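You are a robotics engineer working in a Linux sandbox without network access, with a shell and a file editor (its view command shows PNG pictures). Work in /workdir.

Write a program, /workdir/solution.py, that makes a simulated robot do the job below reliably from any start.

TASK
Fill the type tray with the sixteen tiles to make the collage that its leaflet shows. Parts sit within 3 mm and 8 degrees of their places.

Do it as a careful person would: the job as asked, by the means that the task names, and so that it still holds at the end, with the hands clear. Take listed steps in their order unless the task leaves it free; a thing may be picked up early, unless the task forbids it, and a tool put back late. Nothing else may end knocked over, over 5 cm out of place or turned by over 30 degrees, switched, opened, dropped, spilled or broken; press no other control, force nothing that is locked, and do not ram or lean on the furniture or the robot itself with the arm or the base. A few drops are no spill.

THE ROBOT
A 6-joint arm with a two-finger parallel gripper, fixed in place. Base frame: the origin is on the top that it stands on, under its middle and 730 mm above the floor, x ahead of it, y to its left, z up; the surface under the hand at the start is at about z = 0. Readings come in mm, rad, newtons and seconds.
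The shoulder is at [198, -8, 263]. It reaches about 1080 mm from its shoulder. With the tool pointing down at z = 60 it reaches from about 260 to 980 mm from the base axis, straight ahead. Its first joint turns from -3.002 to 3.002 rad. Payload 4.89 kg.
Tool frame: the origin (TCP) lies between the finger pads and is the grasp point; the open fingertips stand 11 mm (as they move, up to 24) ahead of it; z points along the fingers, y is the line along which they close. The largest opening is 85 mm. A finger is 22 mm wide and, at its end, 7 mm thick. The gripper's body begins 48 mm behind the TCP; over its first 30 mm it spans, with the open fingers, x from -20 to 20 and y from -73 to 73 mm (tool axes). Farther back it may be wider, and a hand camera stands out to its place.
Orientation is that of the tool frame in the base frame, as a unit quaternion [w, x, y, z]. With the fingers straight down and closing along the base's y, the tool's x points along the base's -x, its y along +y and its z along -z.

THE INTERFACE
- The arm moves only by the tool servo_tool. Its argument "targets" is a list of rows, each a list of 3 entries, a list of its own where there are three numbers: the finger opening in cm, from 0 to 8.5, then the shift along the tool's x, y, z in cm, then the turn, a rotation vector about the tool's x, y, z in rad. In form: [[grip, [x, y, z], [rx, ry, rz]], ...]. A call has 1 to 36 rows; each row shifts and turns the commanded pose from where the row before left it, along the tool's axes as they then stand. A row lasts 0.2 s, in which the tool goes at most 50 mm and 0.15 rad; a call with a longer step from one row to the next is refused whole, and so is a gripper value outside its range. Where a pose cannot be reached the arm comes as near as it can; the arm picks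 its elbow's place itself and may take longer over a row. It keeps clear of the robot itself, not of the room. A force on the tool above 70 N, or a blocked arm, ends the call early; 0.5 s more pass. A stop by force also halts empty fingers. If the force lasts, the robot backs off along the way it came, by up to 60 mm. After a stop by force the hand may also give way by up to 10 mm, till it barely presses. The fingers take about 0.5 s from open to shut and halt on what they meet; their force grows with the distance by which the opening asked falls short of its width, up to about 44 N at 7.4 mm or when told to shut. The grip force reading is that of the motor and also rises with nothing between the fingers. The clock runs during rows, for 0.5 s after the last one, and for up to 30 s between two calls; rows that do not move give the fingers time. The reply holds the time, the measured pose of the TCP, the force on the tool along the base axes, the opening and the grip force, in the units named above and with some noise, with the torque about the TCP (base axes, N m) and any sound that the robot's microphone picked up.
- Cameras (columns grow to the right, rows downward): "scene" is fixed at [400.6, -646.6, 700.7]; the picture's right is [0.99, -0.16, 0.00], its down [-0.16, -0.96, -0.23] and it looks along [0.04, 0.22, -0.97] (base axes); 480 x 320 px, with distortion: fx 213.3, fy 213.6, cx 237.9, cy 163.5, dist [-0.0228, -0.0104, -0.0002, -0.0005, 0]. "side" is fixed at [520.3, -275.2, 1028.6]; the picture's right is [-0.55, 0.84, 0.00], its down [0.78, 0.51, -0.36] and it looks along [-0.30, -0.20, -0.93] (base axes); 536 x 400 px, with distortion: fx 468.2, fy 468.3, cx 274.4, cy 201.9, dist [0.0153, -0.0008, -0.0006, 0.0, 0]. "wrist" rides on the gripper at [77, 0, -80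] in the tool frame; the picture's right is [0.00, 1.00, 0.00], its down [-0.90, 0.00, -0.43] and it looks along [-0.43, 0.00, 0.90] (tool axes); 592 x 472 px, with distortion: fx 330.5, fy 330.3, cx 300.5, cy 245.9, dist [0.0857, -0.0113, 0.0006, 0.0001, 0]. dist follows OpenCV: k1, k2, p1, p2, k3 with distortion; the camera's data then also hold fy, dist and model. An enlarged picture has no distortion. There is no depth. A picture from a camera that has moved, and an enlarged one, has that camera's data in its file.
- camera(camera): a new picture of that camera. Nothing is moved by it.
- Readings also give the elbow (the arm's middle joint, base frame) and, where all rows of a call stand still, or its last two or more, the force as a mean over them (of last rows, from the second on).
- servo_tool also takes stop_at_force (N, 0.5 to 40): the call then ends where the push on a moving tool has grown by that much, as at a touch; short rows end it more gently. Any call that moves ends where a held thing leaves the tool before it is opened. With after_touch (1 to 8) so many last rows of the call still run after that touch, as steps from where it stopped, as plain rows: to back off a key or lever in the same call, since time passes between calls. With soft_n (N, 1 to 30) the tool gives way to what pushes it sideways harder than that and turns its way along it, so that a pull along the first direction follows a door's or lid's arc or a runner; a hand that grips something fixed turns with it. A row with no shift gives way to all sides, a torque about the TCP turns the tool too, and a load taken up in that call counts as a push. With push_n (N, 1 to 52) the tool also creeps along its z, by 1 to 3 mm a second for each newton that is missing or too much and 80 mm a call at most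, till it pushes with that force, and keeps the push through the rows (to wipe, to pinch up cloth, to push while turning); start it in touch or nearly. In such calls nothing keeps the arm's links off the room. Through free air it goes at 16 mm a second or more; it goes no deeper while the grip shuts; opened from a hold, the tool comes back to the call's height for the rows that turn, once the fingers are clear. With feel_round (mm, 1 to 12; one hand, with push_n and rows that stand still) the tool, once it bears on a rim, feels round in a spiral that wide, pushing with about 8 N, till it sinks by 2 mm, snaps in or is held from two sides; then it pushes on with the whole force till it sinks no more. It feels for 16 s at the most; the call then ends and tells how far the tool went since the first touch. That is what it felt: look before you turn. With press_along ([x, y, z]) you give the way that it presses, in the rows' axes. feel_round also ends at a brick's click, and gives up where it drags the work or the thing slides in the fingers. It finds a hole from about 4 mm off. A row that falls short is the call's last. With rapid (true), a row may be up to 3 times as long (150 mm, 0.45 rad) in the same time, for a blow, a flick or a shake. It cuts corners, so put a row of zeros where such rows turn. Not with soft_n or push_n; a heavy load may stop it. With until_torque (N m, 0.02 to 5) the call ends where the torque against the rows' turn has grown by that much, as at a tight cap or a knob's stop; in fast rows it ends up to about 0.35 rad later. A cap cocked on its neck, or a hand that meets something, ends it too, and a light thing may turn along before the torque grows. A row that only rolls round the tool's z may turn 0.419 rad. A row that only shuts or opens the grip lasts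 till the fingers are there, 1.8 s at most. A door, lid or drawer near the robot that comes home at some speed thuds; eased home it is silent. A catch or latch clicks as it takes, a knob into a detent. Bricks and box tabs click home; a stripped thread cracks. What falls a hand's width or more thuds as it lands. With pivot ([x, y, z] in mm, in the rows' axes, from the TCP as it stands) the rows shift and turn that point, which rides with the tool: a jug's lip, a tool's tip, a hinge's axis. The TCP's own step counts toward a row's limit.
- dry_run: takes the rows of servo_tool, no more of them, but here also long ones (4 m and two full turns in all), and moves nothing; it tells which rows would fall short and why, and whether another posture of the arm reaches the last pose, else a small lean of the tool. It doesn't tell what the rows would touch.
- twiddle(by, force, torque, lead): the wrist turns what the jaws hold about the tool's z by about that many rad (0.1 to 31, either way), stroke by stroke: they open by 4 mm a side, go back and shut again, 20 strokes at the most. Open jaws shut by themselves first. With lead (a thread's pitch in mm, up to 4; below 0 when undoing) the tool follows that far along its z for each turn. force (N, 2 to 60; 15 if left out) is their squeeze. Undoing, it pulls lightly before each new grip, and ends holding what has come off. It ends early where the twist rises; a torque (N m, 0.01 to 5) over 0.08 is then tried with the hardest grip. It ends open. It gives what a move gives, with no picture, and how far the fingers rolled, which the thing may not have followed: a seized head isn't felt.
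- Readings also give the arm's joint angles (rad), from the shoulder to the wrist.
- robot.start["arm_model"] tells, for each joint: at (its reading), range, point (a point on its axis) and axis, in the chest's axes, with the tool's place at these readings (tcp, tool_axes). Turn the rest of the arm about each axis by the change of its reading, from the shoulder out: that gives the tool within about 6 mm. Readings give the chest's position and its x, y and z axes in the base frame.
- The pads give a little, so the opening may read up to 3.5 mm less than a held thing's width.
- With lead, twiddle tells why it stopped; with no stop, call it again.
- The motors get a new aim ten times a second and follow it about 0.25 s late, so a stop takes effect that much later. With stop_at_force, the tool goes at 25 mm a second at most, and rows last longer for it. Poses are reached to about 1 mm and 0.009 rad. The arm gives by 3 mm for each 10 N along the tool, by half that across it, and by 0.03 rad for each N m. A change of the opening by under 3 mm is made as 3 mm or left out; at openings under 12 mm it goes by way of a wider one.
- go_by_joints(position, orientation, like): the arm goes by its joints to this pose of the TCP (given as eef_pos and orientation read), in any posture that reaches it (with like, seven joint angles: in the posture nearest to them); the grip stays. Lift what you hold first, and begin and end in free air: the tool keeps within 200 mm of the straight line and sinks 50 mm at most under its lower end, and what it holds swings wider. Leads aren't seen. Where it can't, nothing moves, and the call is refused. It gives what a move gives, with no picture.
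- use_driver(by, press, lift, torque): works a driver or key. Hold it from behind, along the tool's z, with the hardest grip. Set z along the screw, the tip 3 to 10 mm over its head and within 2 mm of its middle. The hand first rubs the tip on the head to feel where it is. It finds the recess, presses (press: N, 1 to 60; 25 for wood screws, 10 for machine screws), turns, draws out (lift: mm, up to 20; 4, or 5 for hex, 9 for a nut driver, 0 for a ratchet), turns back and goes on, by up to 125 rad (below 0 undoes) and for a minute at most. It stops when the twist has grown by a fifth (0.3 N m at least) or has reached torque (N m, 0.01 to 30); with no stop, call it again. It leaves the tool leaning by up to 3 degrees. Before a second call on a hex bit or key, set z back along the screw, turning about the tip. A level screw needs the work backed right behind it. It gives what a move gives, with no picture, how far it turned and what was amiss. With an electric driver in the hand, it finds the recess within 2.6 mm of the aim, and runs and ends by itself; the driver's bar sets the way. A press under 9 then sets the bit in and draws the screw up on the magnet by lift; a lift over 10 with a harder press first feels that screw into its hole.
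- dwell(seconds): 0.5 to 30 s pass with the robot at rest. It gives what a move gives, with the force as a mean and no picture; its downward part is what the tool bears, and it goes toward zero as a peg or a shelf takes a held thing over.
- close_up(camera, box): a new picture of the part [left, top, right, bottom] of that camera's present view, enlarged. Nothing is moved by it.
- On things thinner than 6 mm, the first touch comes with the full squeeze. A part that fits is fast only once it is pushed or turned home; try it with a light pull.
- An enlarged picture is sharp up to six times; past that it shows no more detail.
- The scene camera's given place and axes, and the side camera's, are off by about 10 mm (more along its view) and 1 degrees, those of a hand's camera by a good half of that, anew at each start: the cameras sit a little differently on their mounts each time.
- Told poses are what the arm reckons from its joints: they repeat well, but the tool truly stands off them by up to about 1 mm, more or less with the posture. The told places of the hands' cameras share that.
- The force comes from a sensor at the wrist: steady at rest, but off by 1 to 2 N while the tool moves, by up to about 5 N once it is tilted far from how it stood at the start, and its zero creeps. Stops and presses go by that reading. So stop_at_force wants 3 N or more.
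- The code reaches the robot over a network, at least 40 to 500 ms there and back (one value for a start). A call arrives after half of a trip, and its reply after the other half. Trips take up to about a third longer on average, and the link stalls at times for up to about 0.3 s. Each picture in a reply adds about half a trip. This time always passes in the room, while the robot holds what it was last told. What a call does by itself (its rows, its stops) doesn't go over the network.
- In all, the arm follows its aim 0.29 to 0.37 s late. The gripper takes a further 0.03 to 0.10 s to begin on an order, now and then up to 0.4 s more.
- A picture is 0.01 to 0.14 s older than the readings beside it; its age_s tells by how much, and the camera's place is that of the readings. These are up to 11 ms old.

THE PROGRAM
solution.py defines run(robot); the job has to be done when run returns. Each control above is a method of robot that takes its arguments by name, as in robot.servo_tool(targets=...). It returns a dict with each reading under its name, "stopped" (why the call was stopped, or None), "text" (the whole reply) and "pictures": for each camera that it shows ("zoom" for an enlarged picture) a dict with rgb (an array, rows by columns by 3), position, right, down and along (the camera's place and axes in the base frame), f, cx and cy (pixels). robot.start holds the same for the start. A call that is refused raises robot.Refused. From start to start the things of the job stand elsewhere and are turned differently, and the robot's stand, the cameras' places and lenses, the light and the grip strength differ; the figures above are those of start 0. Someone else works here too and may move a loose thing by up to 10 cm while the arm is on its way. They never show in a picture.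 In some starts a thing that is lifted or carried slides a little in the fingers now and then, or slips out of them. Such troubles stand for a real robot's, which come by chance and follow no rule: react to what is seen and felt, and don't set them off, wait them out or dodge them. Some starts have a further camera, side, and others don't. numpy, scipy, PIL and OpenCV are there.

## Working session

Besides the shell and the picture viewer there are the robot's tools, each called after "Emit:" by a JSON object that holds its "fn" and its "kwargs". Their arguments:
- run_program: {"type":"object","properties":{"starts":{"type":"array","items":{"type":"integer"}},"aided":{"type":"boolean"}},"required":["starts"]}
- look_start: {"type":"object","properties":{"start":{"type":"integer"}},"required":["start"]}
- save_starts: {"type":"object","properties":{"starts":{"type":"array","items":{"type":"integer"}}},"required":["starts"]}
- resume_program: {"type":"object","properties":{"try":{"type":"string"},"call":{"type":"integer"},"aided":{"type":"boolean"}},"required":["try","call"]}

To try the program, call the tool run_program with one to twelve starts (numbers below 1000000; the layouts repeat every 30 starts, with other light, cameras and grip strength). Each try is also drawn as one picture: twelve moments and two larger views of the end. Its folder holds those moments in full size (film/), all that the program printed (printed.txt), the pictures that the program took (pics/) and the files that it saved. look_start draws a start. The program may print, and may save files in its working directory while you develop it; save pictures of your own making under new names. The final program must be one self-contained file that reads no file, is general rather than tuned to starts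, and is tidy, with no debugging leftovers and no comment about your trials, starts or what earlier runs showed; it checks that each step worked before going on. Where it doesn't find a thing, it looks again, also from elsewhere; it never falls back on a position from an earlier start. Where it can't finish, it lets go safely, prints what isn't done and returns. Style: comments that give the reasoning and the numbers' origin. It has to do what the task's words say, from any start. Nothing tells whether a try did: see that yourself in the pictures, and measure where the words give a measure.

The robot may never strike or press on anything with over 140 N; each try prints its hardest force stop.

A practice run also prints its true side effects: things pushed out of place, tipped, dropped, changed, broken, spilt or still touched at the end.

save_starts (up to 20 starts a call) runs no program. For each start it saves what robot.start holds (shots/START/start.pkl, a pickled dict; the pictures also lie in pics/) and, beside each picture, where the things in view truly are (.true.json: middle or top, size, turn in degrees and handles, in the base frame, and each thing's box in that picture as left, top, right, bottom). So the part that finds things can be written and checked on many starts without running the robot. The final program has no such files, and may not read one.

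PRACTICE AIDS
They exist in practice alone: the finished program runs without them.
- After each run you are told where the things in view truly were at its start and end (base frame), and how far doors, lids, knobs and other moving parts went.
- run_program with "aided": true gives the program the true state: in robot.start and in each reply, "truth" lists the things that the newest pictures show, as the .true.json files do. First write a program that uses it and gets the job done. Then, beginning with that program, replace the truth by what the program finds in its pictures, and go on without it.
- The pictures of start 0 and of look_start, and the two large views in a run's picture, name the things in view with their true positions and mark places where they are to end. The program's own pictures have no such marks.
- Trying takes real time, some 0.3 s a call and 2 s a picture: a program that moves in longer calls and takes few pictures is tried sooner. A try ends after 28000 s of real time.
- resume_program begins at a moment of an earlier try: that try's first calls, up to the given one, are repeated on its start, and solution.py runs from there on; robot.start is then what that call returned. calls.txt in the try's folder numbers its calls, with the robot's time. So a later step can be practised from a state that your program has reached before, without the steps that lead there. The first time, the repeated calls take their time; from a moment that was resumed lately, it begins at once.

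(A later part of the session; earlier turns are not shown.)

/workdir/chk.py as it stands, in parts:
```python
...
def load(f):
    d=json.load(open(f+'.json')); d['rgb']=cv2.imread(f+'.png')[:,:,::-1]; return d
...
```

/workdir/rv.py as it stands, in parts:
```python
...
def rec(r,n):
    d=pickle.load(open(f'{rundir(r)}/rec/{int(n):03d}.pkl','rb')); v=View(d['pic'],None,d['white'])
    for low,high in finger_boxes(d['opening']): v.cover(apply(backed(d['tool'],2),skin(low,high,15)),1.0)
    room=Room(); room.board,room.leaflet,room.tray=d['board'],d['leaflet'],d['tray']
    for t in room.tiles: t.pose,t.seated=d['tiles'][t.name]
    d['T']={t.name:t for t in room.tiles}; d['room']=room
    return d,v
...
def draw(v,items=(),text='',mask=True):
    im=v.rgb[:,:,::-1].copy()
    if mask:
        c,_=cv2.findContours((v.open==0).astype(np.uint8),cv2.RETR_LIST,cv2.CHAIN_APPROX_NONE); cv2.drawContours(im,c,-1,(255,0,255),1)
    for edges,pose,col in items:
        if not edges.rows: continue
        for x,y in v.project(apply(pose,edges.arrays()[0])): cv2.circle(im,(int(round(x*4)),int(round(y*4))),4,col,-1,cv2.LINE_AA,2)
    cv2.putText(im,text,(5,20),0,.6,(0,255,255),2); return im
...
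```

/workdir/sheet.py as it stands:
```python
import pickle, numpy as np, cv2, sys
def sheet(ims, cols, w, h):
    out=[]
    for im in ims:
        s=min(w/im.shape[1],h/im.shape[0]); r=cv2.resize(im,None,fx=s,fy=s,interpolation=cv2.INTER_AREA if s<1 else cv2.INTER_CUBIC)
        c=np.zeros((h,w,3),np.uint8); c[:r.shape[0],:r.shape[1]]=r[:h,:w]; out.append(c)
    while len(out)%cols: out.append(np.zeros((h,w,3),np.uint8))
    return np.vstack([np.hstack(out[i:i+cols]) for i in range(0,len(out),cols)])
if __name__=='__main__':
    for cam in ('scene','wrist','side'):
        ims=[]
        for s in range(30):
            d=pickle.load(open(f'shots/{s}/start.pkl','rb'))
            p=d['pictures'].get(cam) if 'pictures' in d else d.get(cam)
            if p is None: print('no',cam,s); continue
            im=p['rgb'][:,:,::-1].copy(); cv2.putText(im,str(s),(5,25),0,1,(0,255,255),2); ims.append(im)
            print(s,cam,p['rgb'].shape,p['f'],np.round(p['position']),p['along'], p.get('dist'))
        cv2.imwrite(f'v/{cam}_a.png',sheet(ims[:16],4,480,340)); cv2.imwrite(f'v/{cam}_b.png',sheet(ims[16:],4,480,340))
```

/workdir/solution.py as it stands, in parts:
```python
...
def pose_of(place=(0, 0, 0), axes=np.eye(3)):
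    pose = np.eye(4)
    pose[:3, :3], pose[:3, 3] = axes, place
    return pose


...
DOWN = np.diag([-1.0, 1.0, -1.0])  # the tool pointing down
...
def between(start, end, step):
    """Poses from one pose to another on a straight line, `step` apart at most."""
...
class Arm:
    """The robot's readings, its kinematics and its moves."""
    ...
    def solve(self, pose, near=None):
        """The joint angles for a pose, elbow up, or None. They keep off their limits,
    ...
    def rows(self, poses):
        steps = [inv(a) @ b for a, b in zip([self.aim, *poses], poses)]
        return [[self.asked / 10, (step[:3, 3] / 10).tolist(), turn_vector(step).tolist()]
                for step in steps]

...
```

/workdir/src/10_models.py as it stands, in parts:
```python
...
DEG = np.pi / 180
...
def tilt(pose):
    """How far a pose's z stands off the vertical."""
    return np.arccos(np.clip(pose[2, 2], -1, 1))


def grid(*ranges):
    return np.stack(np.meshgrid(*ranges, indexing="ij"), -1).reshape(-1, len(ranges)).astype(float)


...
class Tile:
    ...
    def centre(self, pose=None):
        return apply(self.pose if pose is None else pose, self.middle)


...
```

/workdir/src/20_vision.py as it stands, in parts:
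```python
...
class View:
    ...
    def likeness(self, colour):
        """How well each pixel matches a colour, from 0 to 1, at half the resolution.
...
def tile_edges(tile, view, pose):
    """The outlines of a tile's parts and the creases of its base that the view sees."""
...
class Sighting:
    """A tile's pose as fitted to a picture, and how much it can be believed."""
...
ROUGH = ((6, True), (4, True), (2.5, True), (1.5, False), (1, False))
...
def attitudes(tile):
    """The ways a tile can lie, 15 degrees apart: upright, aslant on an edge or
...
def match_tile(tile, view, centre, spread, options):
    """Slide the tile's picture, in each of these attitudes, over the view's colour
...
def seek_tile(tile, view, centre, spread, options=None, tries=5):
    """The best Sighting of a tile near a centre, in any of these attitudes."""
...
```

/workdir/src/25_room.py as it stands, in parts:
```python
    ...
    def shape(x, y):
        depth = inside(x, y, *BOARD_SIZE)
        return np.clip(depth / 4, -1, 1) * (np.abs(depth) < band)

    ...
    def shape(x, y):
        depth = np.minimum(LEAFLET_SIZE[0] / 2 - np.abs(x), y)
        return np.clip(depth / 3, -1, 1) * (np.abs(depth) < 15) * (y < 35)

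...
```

```bash
cd /workdir; ls runs; cat rv.py; cat devlib.py; cat t_survey.py; cat t_dbg.py; tail -30 runs/010_start0/log.txt | cut -c1-200
```

```text
002_start1
004_start0
005_start0
006_start0
007_start0
008_start0
009_start0
010_start0
010_start2
010_start5
import pickle,time,glob,json,sys,os
exec(''.join(open(f).read() for f in sorted(glob.glob('/workdir/src/*.py'))))
from sheet import sheet
np.set_printoptions(precision=2,suppress=True,linewidth=190)
def rundir(r): return glob.glob(f'/workdir/runs/{int(r):03d}_*')[0]
def rec(r,n):
    d=pickle.load(open(f'{rundir(r)}/rec/{int(n):03d}.pkl','rb')); v=View(d['pic'],None,d['white'])
    for low,high in finger_boxes(d['opening']): v.cover(apply(backed(d['tool'],2),skin(low,high,15)),1.0)
    room=Room(); room.board,room.leaflet,room.tray=d['board'],d['leaflet'],d['tray']
    for t in room.tiles: t.pose,t.seated=d['tiles'][t.name]
    d['T']={t.name:t for t in room.tiles}; d['room']=room
    return d,v
FINGER_SLACK=globals().get('FINGER_SLACK',2)
def draw(v,items=(),text='',mask=True):
    im=v.rgb[:,:,::-1].copy()
    if mask:
        c,_=cv2.findContours((v.open==0).astype(np.uint8),cv2.RETR_LIST,cv2.CHAIN_APPROX_NONE); cv2.drawContours(im,c,-1,(255,0,255),1)
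    for edges,pose,col in items:
        if not edges.rows: continue
        for x,y in v.project(apply(pose,edges.arrays()[0])): cv2.circle(im,(int(round(x*4)),int(round(y*4))),4,col,-1,cv2.LINE_AA,2)
    cv2.putText(im,text,(5,20),0,.6,(0,255,255),2); return im
def dd(a,b): d=inv(a)@b; return f'{d[:3,3]} {turn_vector(d)/DEG}'
if __name__=='__main__':
    ims=[]
    for n in sys.argv[2:]:
        d,v=rec(sys.argv[1],n); items=[]
        if d['who']=='measure_load':
            nxt=rec(sys.argv[1],int(n)+1)[0]; t=d['T'][d['load']]; P=d['tool']@nxt['held']; items=[(tile_edges(t,v,P),P,(0,255,0))]
        elif d['who'] in('take','inspect','confirm') and os.path.exists(f'{rundir(sys.argv[1])}/rec/{int(n)+1:03d}.pkl'):
            t=d['T'][d['cur']]; P=rec(sys.argv[1],int(n)+1)[0]['T'][t.name].pose
            if P is not None: items=[(tile_edges(t,v,P),P,(0,255,0))]
        elif d['who']=='line_up':
            P=rec(sys.argv[1],int(n)+1)[0]['tray']; items=[(tray_edges(d['room'].tiles,v,P),P,(0,255,0))]
        ims.append(draw(v,items,f"{n} {d['who']} {d['cur']}"))
    c=min(3,len(ims)); cv2.imwrite('/workdir/v/a.png',sheet(ims,c,592,476))
import numpy as np, cv2, os, sys, pickle, json
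from scipy.spatial.transform import Rotation as Rot
rad=np.radians
def R_of(q): return Rot.from_quat([q[1],q[2],q[3],q[0]]).as_matrix()
def rot(v): return cv2.Rodrigues(np.asarray(v,float))[0]
def rvec(R): return Rot.from_matrix(R).as_rotvec()
def down(yaw, lean=0.):
    R0=np.array([[-1,0,0],[0,1,0],[0,0,-1.]])
    return rot([0,0,yaw])@rot([0,-lean,0])@R0
class Kin:
    def __init__(s,start):
        m=start['arm_model']; k=[0,1,3,4,5,6]; s.k=k
        c=np.array(start['chest position']); s.q0=np.array(m['at'])[k]; s.lim=np.array(m['range'])[k]
        s.pt=np.array(m['point'])[k]+c; s.ax=np.array(m['axis'])[k]; s.ax/=np.linalg.norm(s.ax,axis=1)[:,None]
        s.tcp=np.array(m['tcp'])+c; s.R=Rot.from_matrix(np.array(m['tool_axes']).T).as_matrix()
    def fk(s,q):
        R=np.eye(3); t=np.zeros(3); P=[];A=[]
        for a,p,d in zip(s.ax,s.pt,q-s.q0):
            P.append(R@p+t);A.append(R@a); r=rot(a*d); t=t+R@(p-r@p); R=R@r
        return R@s.tcp+t,R@s.R,np.array(P),np.array(A)
    def ik(s,p,R):
        q=np.array([np.arctan2(p[1],p[0]-60)-.3,.5,1.7,2.2,1.57,0]); 
        q[5]=rvec(s.fk(q)[1].T@R)[2]*np.sign(s.fk(q)[3][5]@s.fk(q)[1][:,2])
        for i in range(60):
            p1,R1,P,A=s.fk(q); e=np.r_[(p-p1)/300,rvec(R@R1.T)]
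            if np.abs(e).max()<1e-4:
                q[5]=(q[5]+np.pi)%(2*np.pi)-np.pi
                return q if np.all(q>s.lim[:,0]+.03) and np.all(q<s.lim[:,1]-.03) and q[2]>.15 else None
            J=np.vstack([np.cross(A,p1-P).T/300,A.T]); d=np.linalg.solve(J.T@J+1e-4*np.eye(6),J.T@e); q=q+d/max(1,np.abs(d).max()/.4)
        return None
class A:
    def __init__(s,robot):
        s.r=robot; s.k=Kin(robot.start); s.g=8.5; s.v=False; s.log=[]; s.take(robot.start)
    def take(s,r):
        s.last=r; s.p=np.array(r['eef_pos']); s.R=R_of(r['orientation']); s.q=np.array(r['joint angles'])[s.k.k]
    def rows(s,poses):
        rows=[];p,R=s.p,s.R
        for p1,R1 in poses:
            rows.append([s.g,(R.T@(p1-p)/10).tolist(),rvec(R.T@R1).tolist()]); p,R=p1,R1
        return rows
    def move(s,p,R,step=42,check=True,**kw):
        p=np.array(p,float); q=s.k.ik(p,R)
        if q is None: print('no ik',np.round(p)); return False
        n=int(max(1,np.ceil(np.linalg.norm(p-s.p)/step),np.ceil(np.linalg.norm(rvec(s.R.T@R))/0.13),np.ceil(abs(q[5]-s.q[5]-q[0]+s.q[0])/.12)))
        poses=[]; e0=rvec(s.R@s.k.fk(s.q)[1].T)
        for t in np.arange(1,n+1)/n:
            poses.append((s.p+t*(p-s.p),rot(e0*(1-t))@s.k.fk(s.q+t*(q-s.q))[1]))
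        rows=s.rows(poses)
        if check and n<=36:
            d=s.r.dry_run(targets=rows)
            if 'short' in d['text'].lower() and 'no row' not in d['text'].lower(): print('dry',np.round(p),d['text']); return False
        for i in range(0,n,36): s.take(s.r.servo_tool(targets=rows[i:i+36],**kw))
        s.goal=p,R
        if s.v or s.last['stopped']: s.show()
        return True
    def rest(s,t=.5): s.take(s.r.dwell(seconds=t))
    def show(s,tag=''):
        p,R=s.goal
        print(tag,'cmd',np.round(p,2),'err',np.round(s.p-p,2),np.round(rvec(s.R@R.T),4),s.last['stopped'],s.last['time'],s.last['wrist_force'],s.last['opening'],s.last['gripper_force'])
    def snap(s,tag,P=None,r=45):
        if P is None: pic=s.r.camera(camera='wrist')['pictures']['wrist']
        else:
            M=np.array([[0,1,0],[-.9028,0,-.4301],[-.4301,0,.9028]])
            c=M@(s.R.T@(np.array(P)-s.p)-[77,0,-80]); u=300.5+330.5*c[0]/c[2]; v=245.9+330.5*c[1]/c[2]; h=330.5*r/c[2]
            pic=s.r.close_up(camera='wrist',box=[int(max(0,u-h*1.25)),int(max(0,v-h)),int(min(592,u+h*1.25)),int(min(472,v+h))])['pictures']['zoom']
        s.log.append(dict(tag=tag,pic=pic,read={k:v for k,v in s.last.items() if k not in('pictures','text')}))
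    def view(s,tag,P,yaw,lean,dist,r=None,d=(-.43,0,.9)):
        R=down(rad(yaw),rad(lean)); cam=np.array(P)-R@np.array(d)*dist
        if s.move(cam-R@[77,0,-80],R): s.rest(); s.snap(tag,None if r is None else P,r); return True
    def save(s): pickle.dump(s.log,open('log.pkl','wb'))
from rv import *
def truth(start):
    T={}
    for f in glob.glob(f'/workdir/shots/{start%30}/pics/*.true.json'):
        for t in json.load(open(f))['things']: T[t['name'].replace(' tile','')]=t
    return T
def bbc(t,pose):
    return apply(pose,(t.points.min(0)+t.points.max(0))/2)
if __name__=='__main__':
  for r in sys.argv[1:]:
    start=int(rundir(r).split('start')[-1]); T=truth(start); views=[]; n=1
    while len(views)<8:
        d,v=rec(r,n); n+=1
        if d['who']=='survey_view':
            for p in d['room'].tall_things(): v.cover(p[p[:,2]>40])
            views.append(v); room=d['room']
    J=Scout.__new__(Scout); J.room=room; J.load=None; claims=[]; f=J.sight
    def g(tile,*a):
        q,p=f(tile,*a); claims.append((tile,q,p)); return q,p
    J.sight=g; t0=time.time(); J.spot_tiles(room.tiles,views); good=[];bad=[];out=[]
    for t,q,p in claims:
        if t.name in T: (good if norm(bbc(t,p)-T[t.name]['centre'])<15 else bad).append((round(q,2),t.name))
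    for t in room.tiles:
        if t.pose is None: out.append(f'MISSING {t.name}')
        elif t.name in T:
            e=bbc(t,t.pose)-T[t.name]['centre']; dt=tilt(t.pose)/DEG-T[t.name]['tilt']
            if norm(e)>4 or abs(dt)>8: out.append(f"{t.name} {e.round(0)} tilt {tilt(t.pose)/DEG:.0f}/{T[t.name]['tilt']}")
    best={}
    for q,n_ in good: best[n_]=max(q,best.get(n_,0))
    print(r,start,f'{time.time()-t0:.0f}s worst good',sorted((float(q),n_) for n_,q in best.items())[:3],'top bad',[(float(q),n_) for q,n_ in sorted(bad)[-2:]],out)
from rv import *
r,name=sys.argv[1],sys.argv[2]; ims=[]; views=[]; n=int(sys.argv[3]) if len(sys.argv)>3 else 1
while len(views)<8:
    d,v=rec(r,n); n+=1
    if d['who']=='survey_view':
        for p in d['room'].tall_things(): v.cover(p[p[:,2]>40])
        views.append(v)
t=d['T'][name]
spots=[(sc,k,sp) for k,v in enumerate(views) for sc,sp in likely_spots(t,v)]
for sc,k,sp in sorted(spots,key=lambda e:-e[0])[:6]:
    v=views[k]; s=seek_tile(t,v,sp,22); im=draw(v,[(tile_edges(t,v,s.pose),s.pose,(0,255,0))]); c=v.project(sp).astype(int)
    im=cv2.copyMakeBorder(im,80,80,80,80,0)[c[1]:c[1]+160,c[0]:c[0]+160]; im=cv2.resize(im,None,fx=3,fy=3,interpolation=cv2.INTER_CUBIC)
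    cv2.putText(im,f'{sc:.3f} q{s.quality:.2f} s{s.support:.2f} b{s.base:.2f} t{s.top:.2f} x{s.spill:.2f}',(4,20),0,.6,(0,255,255),2); ims.append(im); print(sp,s.pose[:3,3],tilt(s.pose)/DEG,s.shown)
cv2.imwrite('v/a.png',sheet(ims,3,480,480))
404 route NO [372.3 -406.5 275.2 y148.1 t14.2]
404 route NO [255.8 -457.1 275.9 y63.3 t17.6]
404 look_from NO [ 320.45 -450.07   36.23]
404 route NO [325.1 -547.1 264.8 y124.5 t25.1]
404 route NO [311.3 -537.3 268.6 y124.4 t22.9]
404 route NO [299.3 -558.2 258.8 y93.2 t27.9]
404 route NO [341.4 -524.7 272.2 y154.0 t20.5]
404 route NO [355.5 -554.3 258.9 y123.3 t27.9]
404 route NO [285.7 -548.4 261.6 y94.1 t26.7]
404 route NO [327.4 -514.7 275.9 y153.3 t17.6]
404 route NO [270.9 -554.9 255.9 y60.3 t28.8]
404 route NO [343.9 -496.9 279.0 y-177.4 t14.6]
404 route NO [329.3 -565.6 255.9 y90.4 t28.8]
404 route NO [372.3 -531.8 264.9 y154.5 t25.0]
404 route NO [257.6 -545.0 256.9 y62.0 t28.6]
404 look_from NO [ 320.45 -450.07   36.23]
404 route NO [416.9 -492.1 261.2 y116.2 t24.7]
404 route NO [416.9 -493.1 261.0 y116.2 t24.8]
404 route NO [391.6 -503.8 268.0 y86.7 t20.0]
404 route NO [433.2 -468.8 256.7 y147.4 t27.7]
404 route NO [391.6 -504.8 267.8 y86.7 t20.1]
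404 route NO [433.2 -469.8 256.6 y147.5 t27.8]
404 route NO [364.0 -500.8 275.4 y58.1 t13.9]
404 route NO [436.0 -440.2 255.8 y-179.7 t28.8]
404 route NO [364.0 -501.9 275.2 y58.1 t14.2]
404 route NO [436.0 -441.3 255.9 y-179.6 t28.8]
404 route NO [399.9 -448.7 271.5 y117.3 t17.3]
404 route NO [398.4 -536.1 255.8 y118.8 t28.5]
404 look_from NO [ 320.45 -450.07   36.23]
!! find_tile: Stuck the tray is not to be found
```

View /workdir/start0/pics/000_scene.png

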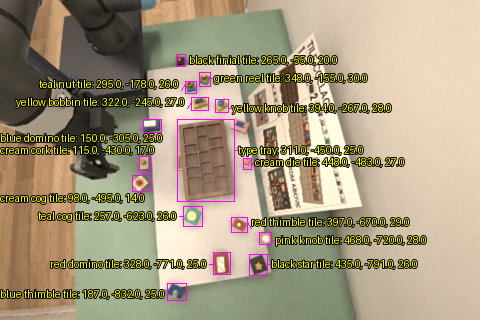

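View /workdir/start0/pics/000_side.png

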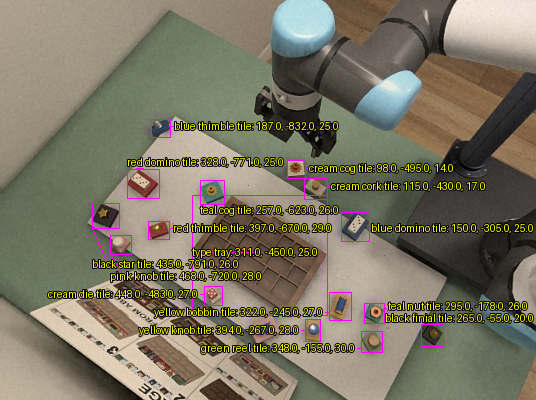

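```bash
cd /workdir; grep -v "route NO\|reaches NO\| sight " runs/010_start0/log.txt | tail -24 | cut -c1-200; echo; grep -n "set_down" -A3 runs/010_start0/log.txt | cut -c1-160; ls runs/010_start0; tail -5 runs/010_start0/calls.txt | cut -c1-300
```

```text
330 sits #45 cream die True q0.65(s0.85 b0.79 t0.51 x0.00) [-0.13  0.23  0.  ] [- 
330 fit_in cream die seated=True
== green reel [348.7 -154.8 12.0 y59.5 t0.0]
336 approach green reel ang 90 pitch 10 base 00 spare 20 lean 10
345 take True w 19.9 open 20.0
350 track_tray #47 True [320.4 -450.1 36.2 y-89.9 t0.1] sup 0.77
350 measure_load #48 True q0.67(s0.74 b0.87 t0.74 x0.02) d [-0.38 -0.05 -0.32] [-0.37 -0.55 -0.11]
356 lower_in True first 10.4 [ 0.26  0.03 -0.38] [ 0.06 -0.01 -0.12] F [-0.8  0.   1.3]
360 sits #49 green reel True q0.66(s0.70 b0.90 t0.84 x0.00) [-0.03 -0.23  0.  ] [  
360 fit_in green reel seated=True
== black finial [265.5 -54.6 -0.0 y85.4 t0.0]
360 approach None
377 approach black finial ang 300 pitch 40 base 00 spare 20 lean 40
387 take True w 17.6 open 17.6
389 measure_load #51 True q0.65(s0.76 b0.78 t0.62 x0.00) d [-1.18 -0.57  0.5 ] [-1.4   1.43 -0.29]
404 set_down black finial [189.9 -690.1 12.7 y90.1 t0.2]
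404 look_from NO [ 189.94 -690.07   28.34]
404 look_from NO [ 189.94 -690.07   28.34]
404 look_from NO [ 189.94 -690.07   28.34]
404 look_from NO [ 320.45 -450.07   36.23]
404 look_from NO [ 320.45 -450.07   36.23]
404 look_from NO [ 320.45 -450.07   36.23]
404 look_from NO [ 320.45 -450.07   36.23]
!! find_tile: Stuck the tray is not to be found

130:404 set_down black finial [189.9 -690.1 12.7 y90.1 t0.2]
131-404 route NO [204.1 -737.1 153.7 y121.0 t9.6]
132-404 route NO [197.5 -740.8 152.8 y121.2 t13.2]
133-404 route NO [174.1 -750.2 147.7 y91.8 t13.5]
calls.txt
err.txt
film
film.png
log.txt
pics
printed.txt
rec
solution.py
survey.pkl
184 399.9 s servo_tool
185 401.7 s servo_tool
186 404.3 s servo_tool
187 413.6 s servo_tool
188 415.6 s servo_tool
```

```bash
cd /workdir; grep -n "== cream cog" runs/010_start5/log.txt; awk '/== cream cog/{f=1} f' runs/010_start5/log.txt | grep -v " sight " | head -50 | cut -c1-160
```

```text
350:== cream cog [78.9 -487.1 8.6 y27.7 t19.2]
== cream cog [78.9 -487.1 8.6 y27.7 t19.2]
899 reaches NO [65.0 -486.9 125.8 y-152.3 t19.2]
899 reaches NO [65.0 -486.9 125.8 y-64.9 t19.2]
899 reaches NO [65.0 -486.9 125.8 y27.7 t19.2]
899 reaches NO [65.0 -486.9 125.8 y115.1 t19.2]
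899 reaches NO [66.8 -485.6 128.0 y-153.8 t11.2]
899 reaches NO [66.8 -485.6 128.0 y26.2 t11.2]
899 reaches NO [65.6 -489.4 127.7 y118.0 t17.1]
899 reaches NO [65.6 -489.4 127.7 y-62.0 t17.1]
899 approach None
899 reaches NO [71.0 -487.0 108.3 y-152.3 t19.2]
899 reaches NO [71.0 -487.0 108.3 y27.7 t19.2]
899 reaches NO [72.6 -485.9 110.5 y-153.8 t11.2]
899 reaches NO [72.6 -485.9 110.5 y26.2 t11.2]
899 reaches NO [71.5 -489.1 110.2 y118.0 t17.1]
899 reaches NO [71.5 -489.1 110.2 y-62.0 t17.1]
899 reaches NO [71.0 -487.0 108.3 y-152.3 t19.2]
899 reaches NO [71.0 -487.0 108.3 y27.7 t19.2]
899 approach None
907 reaches NO [64.6 -487.2 125.9 y-152.3 t19.3]
907 reaches NO [64.6 -487.2 125.9 y-65.1 t19.3]
907 reaches NO [64.6 -487.2 125.9 y27.7 t19.3]
907 reaches NO [64.6 -487.2 125.9 y114.9 t19.3]
907 reaches NO [66.5 -486.0 128.2 y-154.0 t11.6]
907 reaches NO [66.5 -486.0 128.2 y26.0 t11.6]
907 reaches NO [65.3 -489.7 127.8 y117.8 t16.8]
907 reaches NO [65.3 -489.7 127.8 y-62.2 t16.8]
907 approach None
907 reaches NO [70.7 -487.5 108.5 y-152.3 t19.3]
907 reaches NO [70.7 -487.5 108.5 y27.7 t19.3]
907 reaches NO [72.3 -486.4 110.7 y-154.0 t11.6]
907 reaches NO [72.3 -486.4 110.7 y26.0 t11.6]
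907 reaches NO [71.2 -489.7 110.4 y117.8 t16.8]
907 reaches NO [71.2 -489.7 110.4 y-62.2 t16.8]
907 reaches NO [70.7 -487.5 108.5 y-152.3 t19.3]
907 reaches NO [70.7 -487.5 108.5 y27.7 t19.3]
907 approach None
917 reaches NO [64.5 -487.8 125.7 y-152.5 t19.2]
917 reaches NO [64.5 -487.8 125.7 y-65.0 t19.2]
917 reaches NO [64.5 -487.8 125.7 y27.5 t19.2]
917 reaches NO [64.5 -487.8 125.7 y115.0 t19.2]
917 reaches NO [66.3 -486.6 128.0 y-153.9 t11.0]
917 reaches NO [66.3 -486.6 128.0 y26.1 t11.0]
917 reaches NO [65.1 -490.4 127.5 y118.0 t17.5]
917 reaches NO [65.1 -490.4 127.5 y-62.0 t17.5]
917 approach None
917 reaches NO [70.6 -487.7 108.2 y-152.5 t19.2]
917 reaches NO [70.6 -487.7 108.2 y27.5 t19.2]
917 reaches NO [72.1 -486.6 110.5 y-153.9 t11.0]
917 reaches NO [72.1 -486.6 110.5 y26.1 t11.0]
```

```bash
cd /workdir; python - <<'E'
import pickle,numpy as np
s=pickle.load(open('shots/0/start.pkl','rb'))
print({k:(v if k not in('pictures',) else list(v)) for k,v in s.items()})
E
```

```text
{'stopped': None, 'text': 'time: 0.0\neef_pos: [166.2, -469.3, 288.4]\norientation: [0.0, -0.001, 1.0, 0.0]\nwrist_force: [0.0, 0.0, 0.0]\nft_torque: [0.0, 0.0, 0.0]\nopening: 85.3\ngripper_force: 0.0\njoint angles: [-1.63, 0.007, 0.0, 1.977, 1.984, 1.571, -1.632]\nelbow: [67.0, -4.0, 688.0]\nchest position: [0.1, 0.1, 262.9]\nchest axes: [[1.0, 0.0, 0.0], [0.0, 1.0, 0.0], [0.0, 0.0, 1.0]]', 'time': 0.0, 'eef_pos': [166.2, -469.3, 288.4], 'orientation': [0.0, -0.001, 1.0, 0.0], 'wrist_force': [0.0, 0.0, 0.0], 'ft_torque': [0.0, 0.0, 0.0], 'opening': 85.3, 'gripper_force': 0.0, 'joint angles': [-1.63, 0.007, 0.0, 1.977, 1.984, 1.571, -1.632], 'elbow': [67.0, -4.0, 688.0], 'chest position': [0.1, 0.1, 262.9], 'chest axes': [[1.0, 0.0, 0.0], [0.0, 1.0, 0.0], [0.0, 0.0, 1.0]], 'pictures':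 ['scene', 'wrist', 'side'], 'arm_model': {'at': [-1.63066, 0.00733, 0.0, 1.97711, 1.98514, 1.5708, -1.63223], 'range': [[-2.96706, 2.96706], [-1.65806, 1.95477], [0.0, 0.0], [0.03491, 2.86234], [-1.15192, 4.76475], [-2.96706, 2.96706], [-3.05433, 3.05433]], 'point': [[60.0, 0.0, 0.0], [197.8, -8.3, 0.0], [197.8, -8.3, 0.0], [66.8, -3.5, 425.0], [45.3, -361.8, 267.4], [172.1, -369.4, 267.4], [166.1, -469.3, 167.5]], 'axis': [[0.0, 0.0, 1.0], [0.9982, -0.0599, 0.0], [0.0, 0.0, 0.0], [0.9982, -0.0599, 0.0], [-0.9982, 0.0599, 0.0], [0.0599, 0.9982, -0.0005], [-0.0001, -0.0005, -1.0]], 'slides': [False, False, False, False, False, False, False], 'tcp': [166.1, -469.4, 25.4], 'tool_axes': [[-1.0, -0.0015, 0.0001], [-0.0015, 1.0, -0.0005], [-0.0001, -0.0005, -1.0]]}}
```

```bash
cd /workdir; cat > x_dry.py <<'E'
def run(robot):
    arm = Arm(robot); seen = {}
    for x, y in [(65,-487),(40,-487),(0,-487),(-50,-487),(-100,-487),(0,-350),(0,-650),(-100,-650),(100,-300),(200,-250), (220,-100),(220,0),(250,100)]:
        for z in (40,130,300):
            tool = pose_of((x,y,z), DOWN)
            j = arm.solve(tool)
            poses = between(arm.aim, tool, 40)
            r = robot.dry_run(targets=arm.rows(poses))
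            print(x,y,z, None if j is None else j.round(2), '|', r['text'][:330] if 'would fall short' in r['text'] else 'ok')
E
cat src/*.py x_dry.py > solution.py
```

```text
(no output)
```

Emit:
{"fn": "run_program", "kwargs": {"starts": [5]}}

```text
start 5: the program ran to its end; ended at 7 s after 39 calls; force stops 0; side effects: none; picture: runs/011_start5/film.png
truly, at the start (base frame, mm): type tray middle [261.0, -450.0, 25.0], turned -90.0 degrees; teal cog tile middle [170.0, -805.0, 26.0], turned 109.0 degrees; cream cork tile middle [163.0, -720.0, 29.0], turned 163.0 degrees; red domino tile middle [441.0, -772.0, 19.0], turned 86.0 degrees; blue thimble tile middle [56.0, -555.0, 17.0], turned 117.0 degrees; black star tile middle [366.0, -695.0, 26.0], turned -33.0 degrees; pink knob tile middle [302.0, -700.0, 28.0], turned -78.0 degrees; yellow bobbin tile middle [371.0, -227.0, 27.0], turned 34.0 degrees; black finial tile middle [192.0, -88.0, 32.0], turned 132.0 degrees; green reel tile middle [236.0, -223.0, 30.0], turned -17.0 degrees; cream die tile middle [392.0, -296.0, 27.0], turned 119.0 degrees; teal nut tile middle [281.0, -153.0, 26.0], turned 84.0 degrees; blue domino tile middle [113.0, -307.0, 25.0], turned -38.0 degrees; red thimble tile middle [287.0, -755.0, 29.0], turned 97.0 degrees; cream cog tile middle [75.0, -488.0, 21.0], turned 115.0 degrees; yellow knob tile middle [393.0, -160.0, 28.0], turned 115.0 degrees
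truly, at the end (base frame, mm): type tray middle [261.0, -450.0, 25.0], turned -90.0 degrees; teal cog tile middle [170.0, -805.0, 26.0], turned 109.0 degrees; cream cork tile middle [163.0, -720.0, 29.0], turned 163.0 degrees; red domino tile middle [441.0, -772.0, 19.0], turned 86.0 degrees; blue thimble tile middle [56.0, -555.0, 17.0], turned 117.0 degrees; black star tile middle [366.0, -695.0, 26.0], turned -33.0 degrees; pink knob tile middle [302.0, -700.0, 28.0], turned -78.0 degrees; yellow bobbin tile middle [371.0, -227.0, 27.0], turned 34.0 degrees; black finial tile middle [192.0, -88.0, 32.0], turned 132.0 degrees; green reel tile middle [236.0, -223.0, 30.0], turned -17.0 degrees; cream die tile middle [392.0, -296.0, 27.0], turned 119.0 degrees; teal nut tile middle [281.0, -153.0, 26.0], turned 84.0 degrees; blue domino tile middle [113.0, -307.0, 25.0], turned -38.0 degrees; red thimble tile middle [287.0, -755.0, 29.0], turned 97.0 degrees; cream cog tile middle [75.0, -488.0, 21.0], turned 115.0 degrees; yellow knob tile middle [393.0, -160.0, 28.0], turned 115.0 degrees
out the base axes)
-100 -650 300 [-2.01  0.43  1.41  1.85  1.57 -2.01] | would fall short: row 11, 12, 13 (row 11: the arm would meet the robot's body; short by 25.0 mm and 0.0 rad; no clear posture reaches the last pose from here; it does with the tool turned by [0.192, 0.192, 0.0] rad about the base axes)
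100 -300 40 None | ok
100 -300 130 None | ok
100 -300 300 [-1.9  -0.52  2.32  1.8   1.57 -1.9 ] | ok
200 -250 40 None | ok
200 -250 130 None | ok
200 -250 300 [-1.55 -0.58  2.35  1.77  1.57 -1.55] | ok
220 -100 40 None | would fall short: row 9, 10, 11 (row 9: the arm would meet the robot's body; short by 37.0 mm and 0.0 rad; another posture of the arm reaches the last pose)
220 -100 130 None | would fall short: row 8, 9 (row 8: the arm would meet the robot's body; short by 7.0 mm and 0.0 rad; no clear posture reaches the last pose from here; it does with the tool turned by [-0.192, 0.192, 0.0] rad about the base axes)
220 -100 300 [-1.35 -0.99  2.44  1.45  1.57 -1.35] | would fall short: row 8 (row 8: the arm would meet the robot's body; short by 3.0 mm and 0.0 rad; no clear posture reaches the last pose from here; it does with the tool turned by [-0.262, 0.0, 0.0] rad about the base axes)
220 0 40 None | would fall short: row 9, 10, 11, 12, 13 (row 9: the arm would meet the robot's body; short by 23.0 mm and 0.0 rad; no clear posture reaches the last pose from here; it does with the tool turned by [0.0, 0.524, 0.0] rad about the base axes)
220 0 130 None | would fall short: row 9, 10, 11 (row 9: the arm would meet the robot's body; short by 27.0 mm and 0.0 rad; no clear posture reaches the last pose from here; it does with the tool turned by [-0.367, 0.367, 0.0] rad about the base axes)
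220 0 300 [-0.99 -1.16  2.45  1.29  1.57 -0.99] | would fall short: row 9, 10 (row 9: the arm would meet the robot's body; short by 27.0 mm and 0.0 rad; no clear posture reaches the last pose from here; it does with the tool turned by [-0.262, 0.0, 0.0] rad about the base axes)
250 100 40 None | would fall short: row 10, 11, 12, 13, 14, 15 (row 10: the arm would meet the robot's body; short by 25.0 mm and 0.0 rad; another posture of the arm reaches the last pose)
250 100 130 None | would fall short: row 12, 13, 14 (row 12: the arm would meet the robot's body; short by 30.0 mm and 0.0 rad; no clear posture reaches the last pose from here; it does with the tool turned by [-0.192, 0.192, 0.0] rad about the base axes)
250 100 300 [-0.19 -0.87  2.43  1.56  1.57 -0.19] | ok
```

```bash
cd /workdir; head -26 runs/011_start5/printed.txt | cut -c1-260; python - <<'E'
import json,glob,numpy as np
P=[]
for s in range(30):
    T={}
    for f in glob.glob(f'shots/{s}/pics/*.true.json'):
        for t in json.load(open(f))['things']: T[t['name']]=t
    for n,t in T.items():
        if 'tile' in n: P.append((s,n,*t['centre'],t['tilt']))
import matplotlib; matplotlib.use('Agg'); import matplotlib.pyplot as plt
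plt.figure(figsize=(8,10))
for s,n,x,y,z,t in P: plt.plot(x,y,'r.' if t>40 else 'y.' if t>5 else 'b.')
for s,n,x,y,z,t in P:
    if x<90 or np.hypot(x,y)<270: plt.text(x,y,str(s),fontsize=7)
plt.axis('equal'); plt.grid(); plt.savefig('v/a.png',dpi=80)
print(sorted([p for p in P if p[2]<75],key=lambda p:p[2]))
E
```

```text
65 -487 40 [-1.84  0.49  2.21  2.7   1.57 -1.84] | ok
65 -487 130 [-1.84  0.28  2.17  2.44  1.57 -1.84] | ok
65 -487 300 [-1.84  0.01  1.94  1.95  1.57 -1.84] | ok
40 -487 40 [-1.89  0.5   2.21  2.7   1.57 -1.89] | ok
40 -487 130 [-1.89  0.28  2.17  2.44  1.57 -1.89] | ok
40 -487 300 [-1.89  0.01  1.94  1.95  1.57 -1.89] | ok
0 -487 40 [-1.97  0.5   2.2   2.7   1.57 -1.97] | would fall short: row 10, 11 (row 10: the arm would meet the robot's body; short by 16.0 mm and 0.0 rad; no clear posture reaches the last pose from here; it does with the tool turned by [-0.192, 0.192, 0.0] ra
0 -487 130 [-1.97  0.28  2.16  2.44  1.57 -1.97] | ok
0 -487 300 [-1.97  0.02  1.93  1.95  1.57 -1.97] | ok
-50 -487 40 [-2.06  0.51  2.17  2.68  1.57 -2.06] | would fall short: row 10, 11, 12 (row 10: the arm would meet the robot's body; short by 17.0 mm and 0.0 rad; no clear posture reaches the last pose from here; it does with the tool turned by [0.192, 0.192, 0.
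-50 -487 130 [-2.06  0.3   2.13  2.43  1.57 -2.06] | would fall short: row 10, 11 (row 10: the arm would meet the robot's body; short by 9.0 mm and 0.0 rad; no clear posture reaches the last pose from here; it does with the tool turned by [0.0, 0.524, 0.0] rad
-50 -487 300 [-2.06  0.04  1.91  1.95  1.57 -2.06] | would fall short: row 10 (row 10: the arm would meet the robot's body; short by 39.0 mm and 0.0 rad; no clear posture reaches the last pose from here; it does with the tool turned by [0.0, 0.262, 0.0] rad ab
-100 -487 40 [-2.15  0.53  2.14  2.66  1.57 -2.15] | would fall short: row 10, 11, 12, 13 (row 10: the arm would meet the robot's body; short by 10.0 mm and 0.0 rad; no clear posture reaches the last pose from here; it does with the tool turned by [0.0, 0.524,
-100 -487 130 [-2.15  0.32  2.09  2.42  1.57 -2.15] | would fall short: row 10, 11, 12 (row 10: the arm would meet the robot's body; short by 28.0 mm and 0.0 rad; no clear posture reaches the last pose from here)
-100 -487 300 [-2.15  0.07  1.88  1.95  1.57 -2.15] | would fall short: row 9, 10, 11 (row 9: the arm would meet the robot's body; short by 19.0 mm and 0.0 rad; no clear posture reaches the last pose from here; it does with the tool turned by [0.0, 0.524, 0.0]
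0 -350 40 None | would fall short: row 8, 9, 10, 11 (row 8: the arm would meet the robot's body; short by 13.0 mm and 0.0 rad; no clear posture reaches the last pose from here; it does with the tool turned by [0.0, 0.524, 0.0] rad about the base axes)
0 -350 130 [-2.13 -0.01  2.52  2.51  1.57 -2.13] | would fall short: row 8, 9, 10 (row 8: the arm would meet the robot's body; short by 36.0 mm and 0.0 rad; no clear posture reaches the last pose from here; it does with the tool turned by [0.0, 0.524, 0.0] rad
0 -350 300 [-2.13 -0.35  2.23  1.88  1.57 -2.13] | would fall short: row 7, 8, 9 (row 7: the arm would meet the robot's body; short by 19.0 mm and 0.0 rad; no clear posture reaches the last pose from here; it does with the tool turned by [-0.524, 0.0, 0.0] rad
0 -650 40 [-1.87  0.73  1.7   2.43  1.57 -1.87] | ok
0 -650 130 [-1.87  0.58  1.67  2.25  1.57 -1.87] | ok
0 -650 300 [-1.87  0.39  1.47  1.86  1.57 -1.87] | ok
-100 -650 40 [-2.01  0.76  1.65  2.4   1.57 -2.01] | ok
-100 -650 130 [-2.01  0.61  1.61  2.22  1.57 -2.01] | would fall short: row 11, 12, 13, 14 (row 11: the arm would meet the robot's body; short by 22.0 mm and 0.0 rad; no clear posture reaches the last pose from here; it does with the tool turned by [0.0, 0.262
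-100 -650 300 [-2.01  0.43  1.41  1.85  1.57 -2.01] | would fall short: row 11, 12, 13 (row 11: the arm would meet the robot's body; short by 25.0 mm and 0.0 rad; no clear posture reaches the last pose from here; it does with the tool turned by [0.192, 0.192, 
100 -300 40 None | ok
100 -300 130 None | okTraceback (most recent call last):
  File "<stdin>", line 9, in <module>
ModuleNotFoundError: No module named 'matplotlib'
```

```bash
cd /workdir; python - <<'E'
import json,glob,numpy as np,cv2
P=[]
for s in range(30):
    T={}
    for f in glob.glob(f'shots/{s}/pics/*.true.json'):
        for t in json.load(open(f))['things']: T[t['name']]=t
    for n,t in T.items():
        if 'tile' in n: P.append((s,n,*t['centre'],t['tilt']))
im=np.full((1000,900,3),255,np.uint8); px=lambda x,y:(int(x+150),int(100-y*0.98))
for k in range(-100,800,100): cv2.line(im,px(k,100),px(k,-950),(220,220,220)); cv2.putText(im,str(k),px(k,85),0,.4,0)
for k in range(-900,101,100): cv2.line(im,px(-150,k),px(750,k),(220,220,220)); cv2.putText(im,str(k),px(-148,k),0,.4,0)
cv2.rectangle(im,px(-150,100),px(148,-217),0)
for s,n,x,y,z,t in P:
    cv2.circle(im,px(x,y),3,(0,0,255) if t>40 else (0,180,255) if t>5 else (255,0,0),-1)
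    if x<90 or np.hypot(x,y)<270 or t>40 or np.hypot(x,y)>930: cv2.putText(im,str(s),px(x+4,y),0,.4,0)
cv2.imwrite('v/a.png',im)
print(len(P), sum(p[5]>5 for p in P))
E
```

```text
450 57
```

View /workdir/v/a.png

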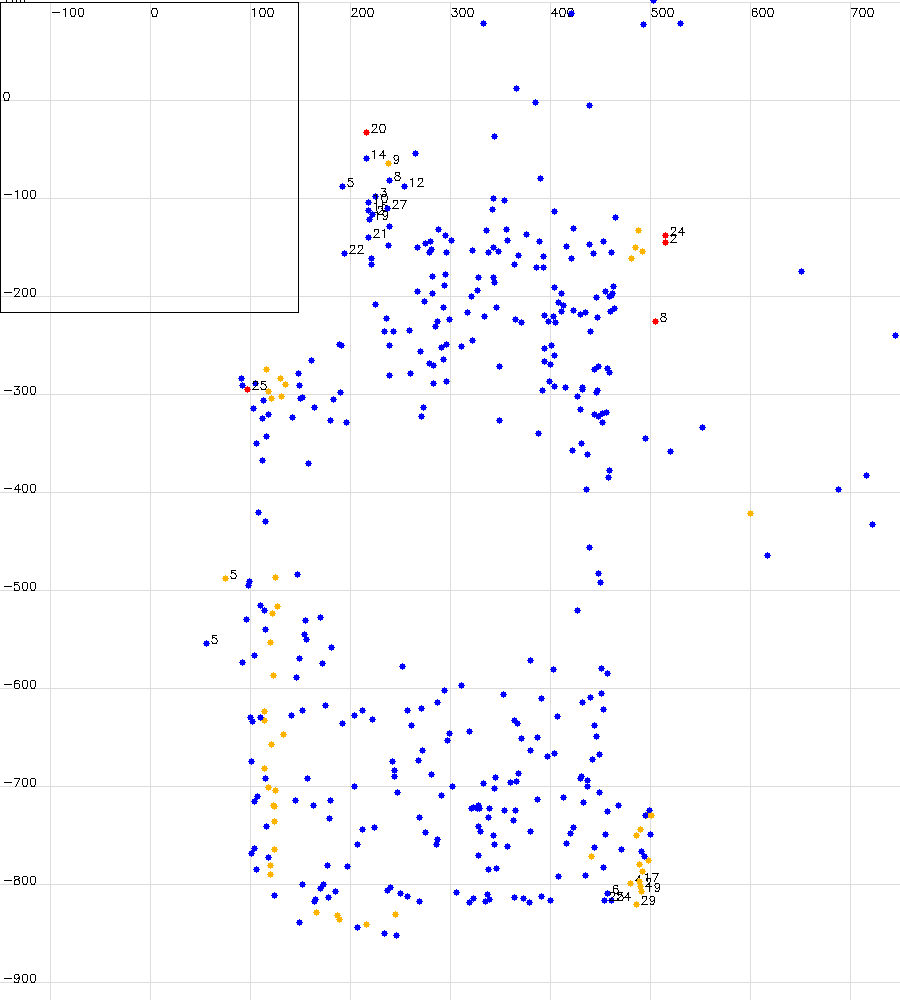

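```bash
cd /workdir; sed -i "s|def rundir(r): .*|def rundir(r):\n    r=str(r).split('_'); return glob.glob(f'/workdir/runs/{int(r[0]):03d}_start'+(r[1] if len(r)>1 else '*'))[0]|" rv.py; grep -v "route NO\|reaches NO" runs/010_start2/log.txt | grep "thimble" | cut -c1-160; grep -v "route NO\|reaches NO" runs/010_start2/log.txt | tail -8 | cut -c1-160
```

```text
85 sight #17 blue thimble q 0.50 [272.9 -285.4 32.0 y-41.5 t109.2]
85 sight #17 blue thimble q 0.38 [116.5 -343.2 0.0 y170.5 t0.0]
85 sight #17 blue thimble q 0.00 [263.3 -273.1 12.0 y118.1 t0.0]
85 sight #17 blue thimble q 0.44 [270.8 -285.9 30.3 y-67.8 t109.3]
85 sight #17 blue thimble q 0.30 [246.9 -290.0 21.1 y-60.4 t101.6]
85 sight #17 red thimble q 0.78 [430.0 -692.9 12.0 y71.2 t0.0]
== blue thimble [116.5 -343.2 0.0 y170.5 t0.0]
150 approach blue thimble ang 90 pitch 10 base 00 spare 20 lean 10
150 sight #22 blue thimble q 0.52 [116.0 -343.3 12.3 y170.1 t2.1]
155 approach blue thimble ang 90 pitch -170 base 10 spare 20 lean 12
155 sight #23 blue thimble q 0.52 [116.4 -343.3 12.3 y170.2 t2.2]
!! set_down: Stuck there is no place to set the blue thimble tile down
!! set_down: Stuck there is no place to set the blue thimble tile down
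150 take False 
150 approach None
155 approach blue thimble ang 90 pitch -170 base 10 spare 20 lean 12
155 sight #23 blue thimble q 0.52 [116.4 -343.3 12.3 y170.2 t2.2]
165 take True w 43.0 open 43.2
167 measure_load #24 True q0.50(s0.80 b0.54 t0.50 x0.00) best 0.55 d [0.67 0.07 2.34] [-0.44  0.57 -0.53]
!! set_down: Stuck there is no place to set the blue thimble tile down
!! set_down: Stuck there is no place to set the blue thimble tile down
```

```bash
cd /workdir; python - <<'E'
from rv import *
d,v=rec('10_2',22); t=d['T']['blue thimble']; ims=[]
up=t.pose
s1=Sighting(t,v,up,ROUGH); s2=seek_tile(t,v,t.centre(),16)
for s in (s1,s2):
    print(s.pose[:3,3],tilt(s.pose)/DEG,s.quality,s.support,s.base,s.top,s.spill,s.shown)
    ims.append(draw(v,[(tile_edges(t,v,s.pose),s.pose,(0,255,0))]))
for c in('blue','steel'): ims.append(cv2.cvtColor(cv2.resize((v.likeness(c)*255).astype(np.uint8),v.shape[::-1]),cv2.COLOR_GRAY2BGR))
cv2.imwrite('v/a.png',sheet(ims,2,592,476))
for p in match_tile(t,v,t.centre(),16,attitudes(t))[:12]: print(round(tilt(p)/DEG),end=' ')
E
```

```text
[ 115.64 -343.22    0.3 ] 1.6846815838320015 0.4735839863843645 0.8417612121810262 0.7780698169843706 0.2878210010091963 0.0 1.0
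[ 116.04 -343.27   12.27] 177.93098478375964 0.5161896839710913 0.7708333333333334 0.6206686605151192 0.5 0.0 1.0
0 0 24 24 24 24 24 118 24 24 180 24 
```

View /workdir/v/a.png

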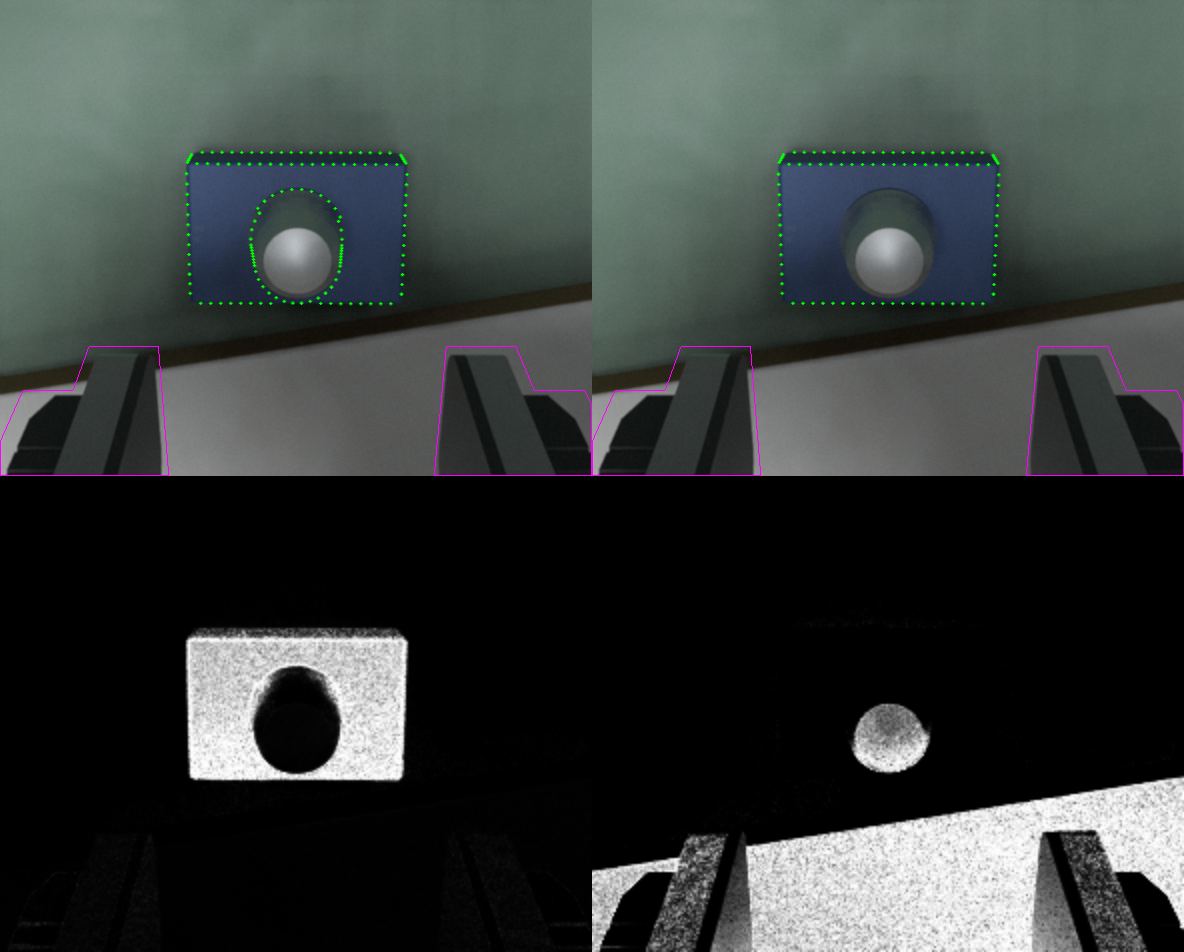

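```bash
cd /workdir; ls v | head -60; python - <<'E'
import json
d=json.load(open('shots/0/pics/000_scene.true.json')); print(d.keys()); print(d['things'][0]); print(d['things'][1]); print({k:v for k,v in d.items() if k!='things'})
E
ls runs/002_start1 runs/004_start0 | head -40
```

```text
a.png
b.png
c.png
leaf.png
scene_a.png
scene_b.png
side_a.png
side_b.png
wrist_a.png
wrist_b.png
dict_keys(['time_s', 'things'])
{'name': 'type tray', 'centre': [311.0, -450.0, 25.0], 'size': [250.0, 171.0, 25.0], 'yaw': -90.0, 'tilt': 0, 'foot_top_z': [12.0, 37.0], 'box': [177, 119, 234, 201]}
{'name': 'teal cog tile', 'centre': [257.0, -623.0, 26.0], 'size': [43.0, 43.0, 28.0], 'yaw': -33.0, 'tilt': 0, 'foot_top_z': [12.0, 40.0], 'box': [183, 206, 202, 226]}
{'time_s': 0.0}
runs/002_start1:
pics

runs/004_start0:
calls.txt
film
film.png
pics
printed.txt
solution.py
```

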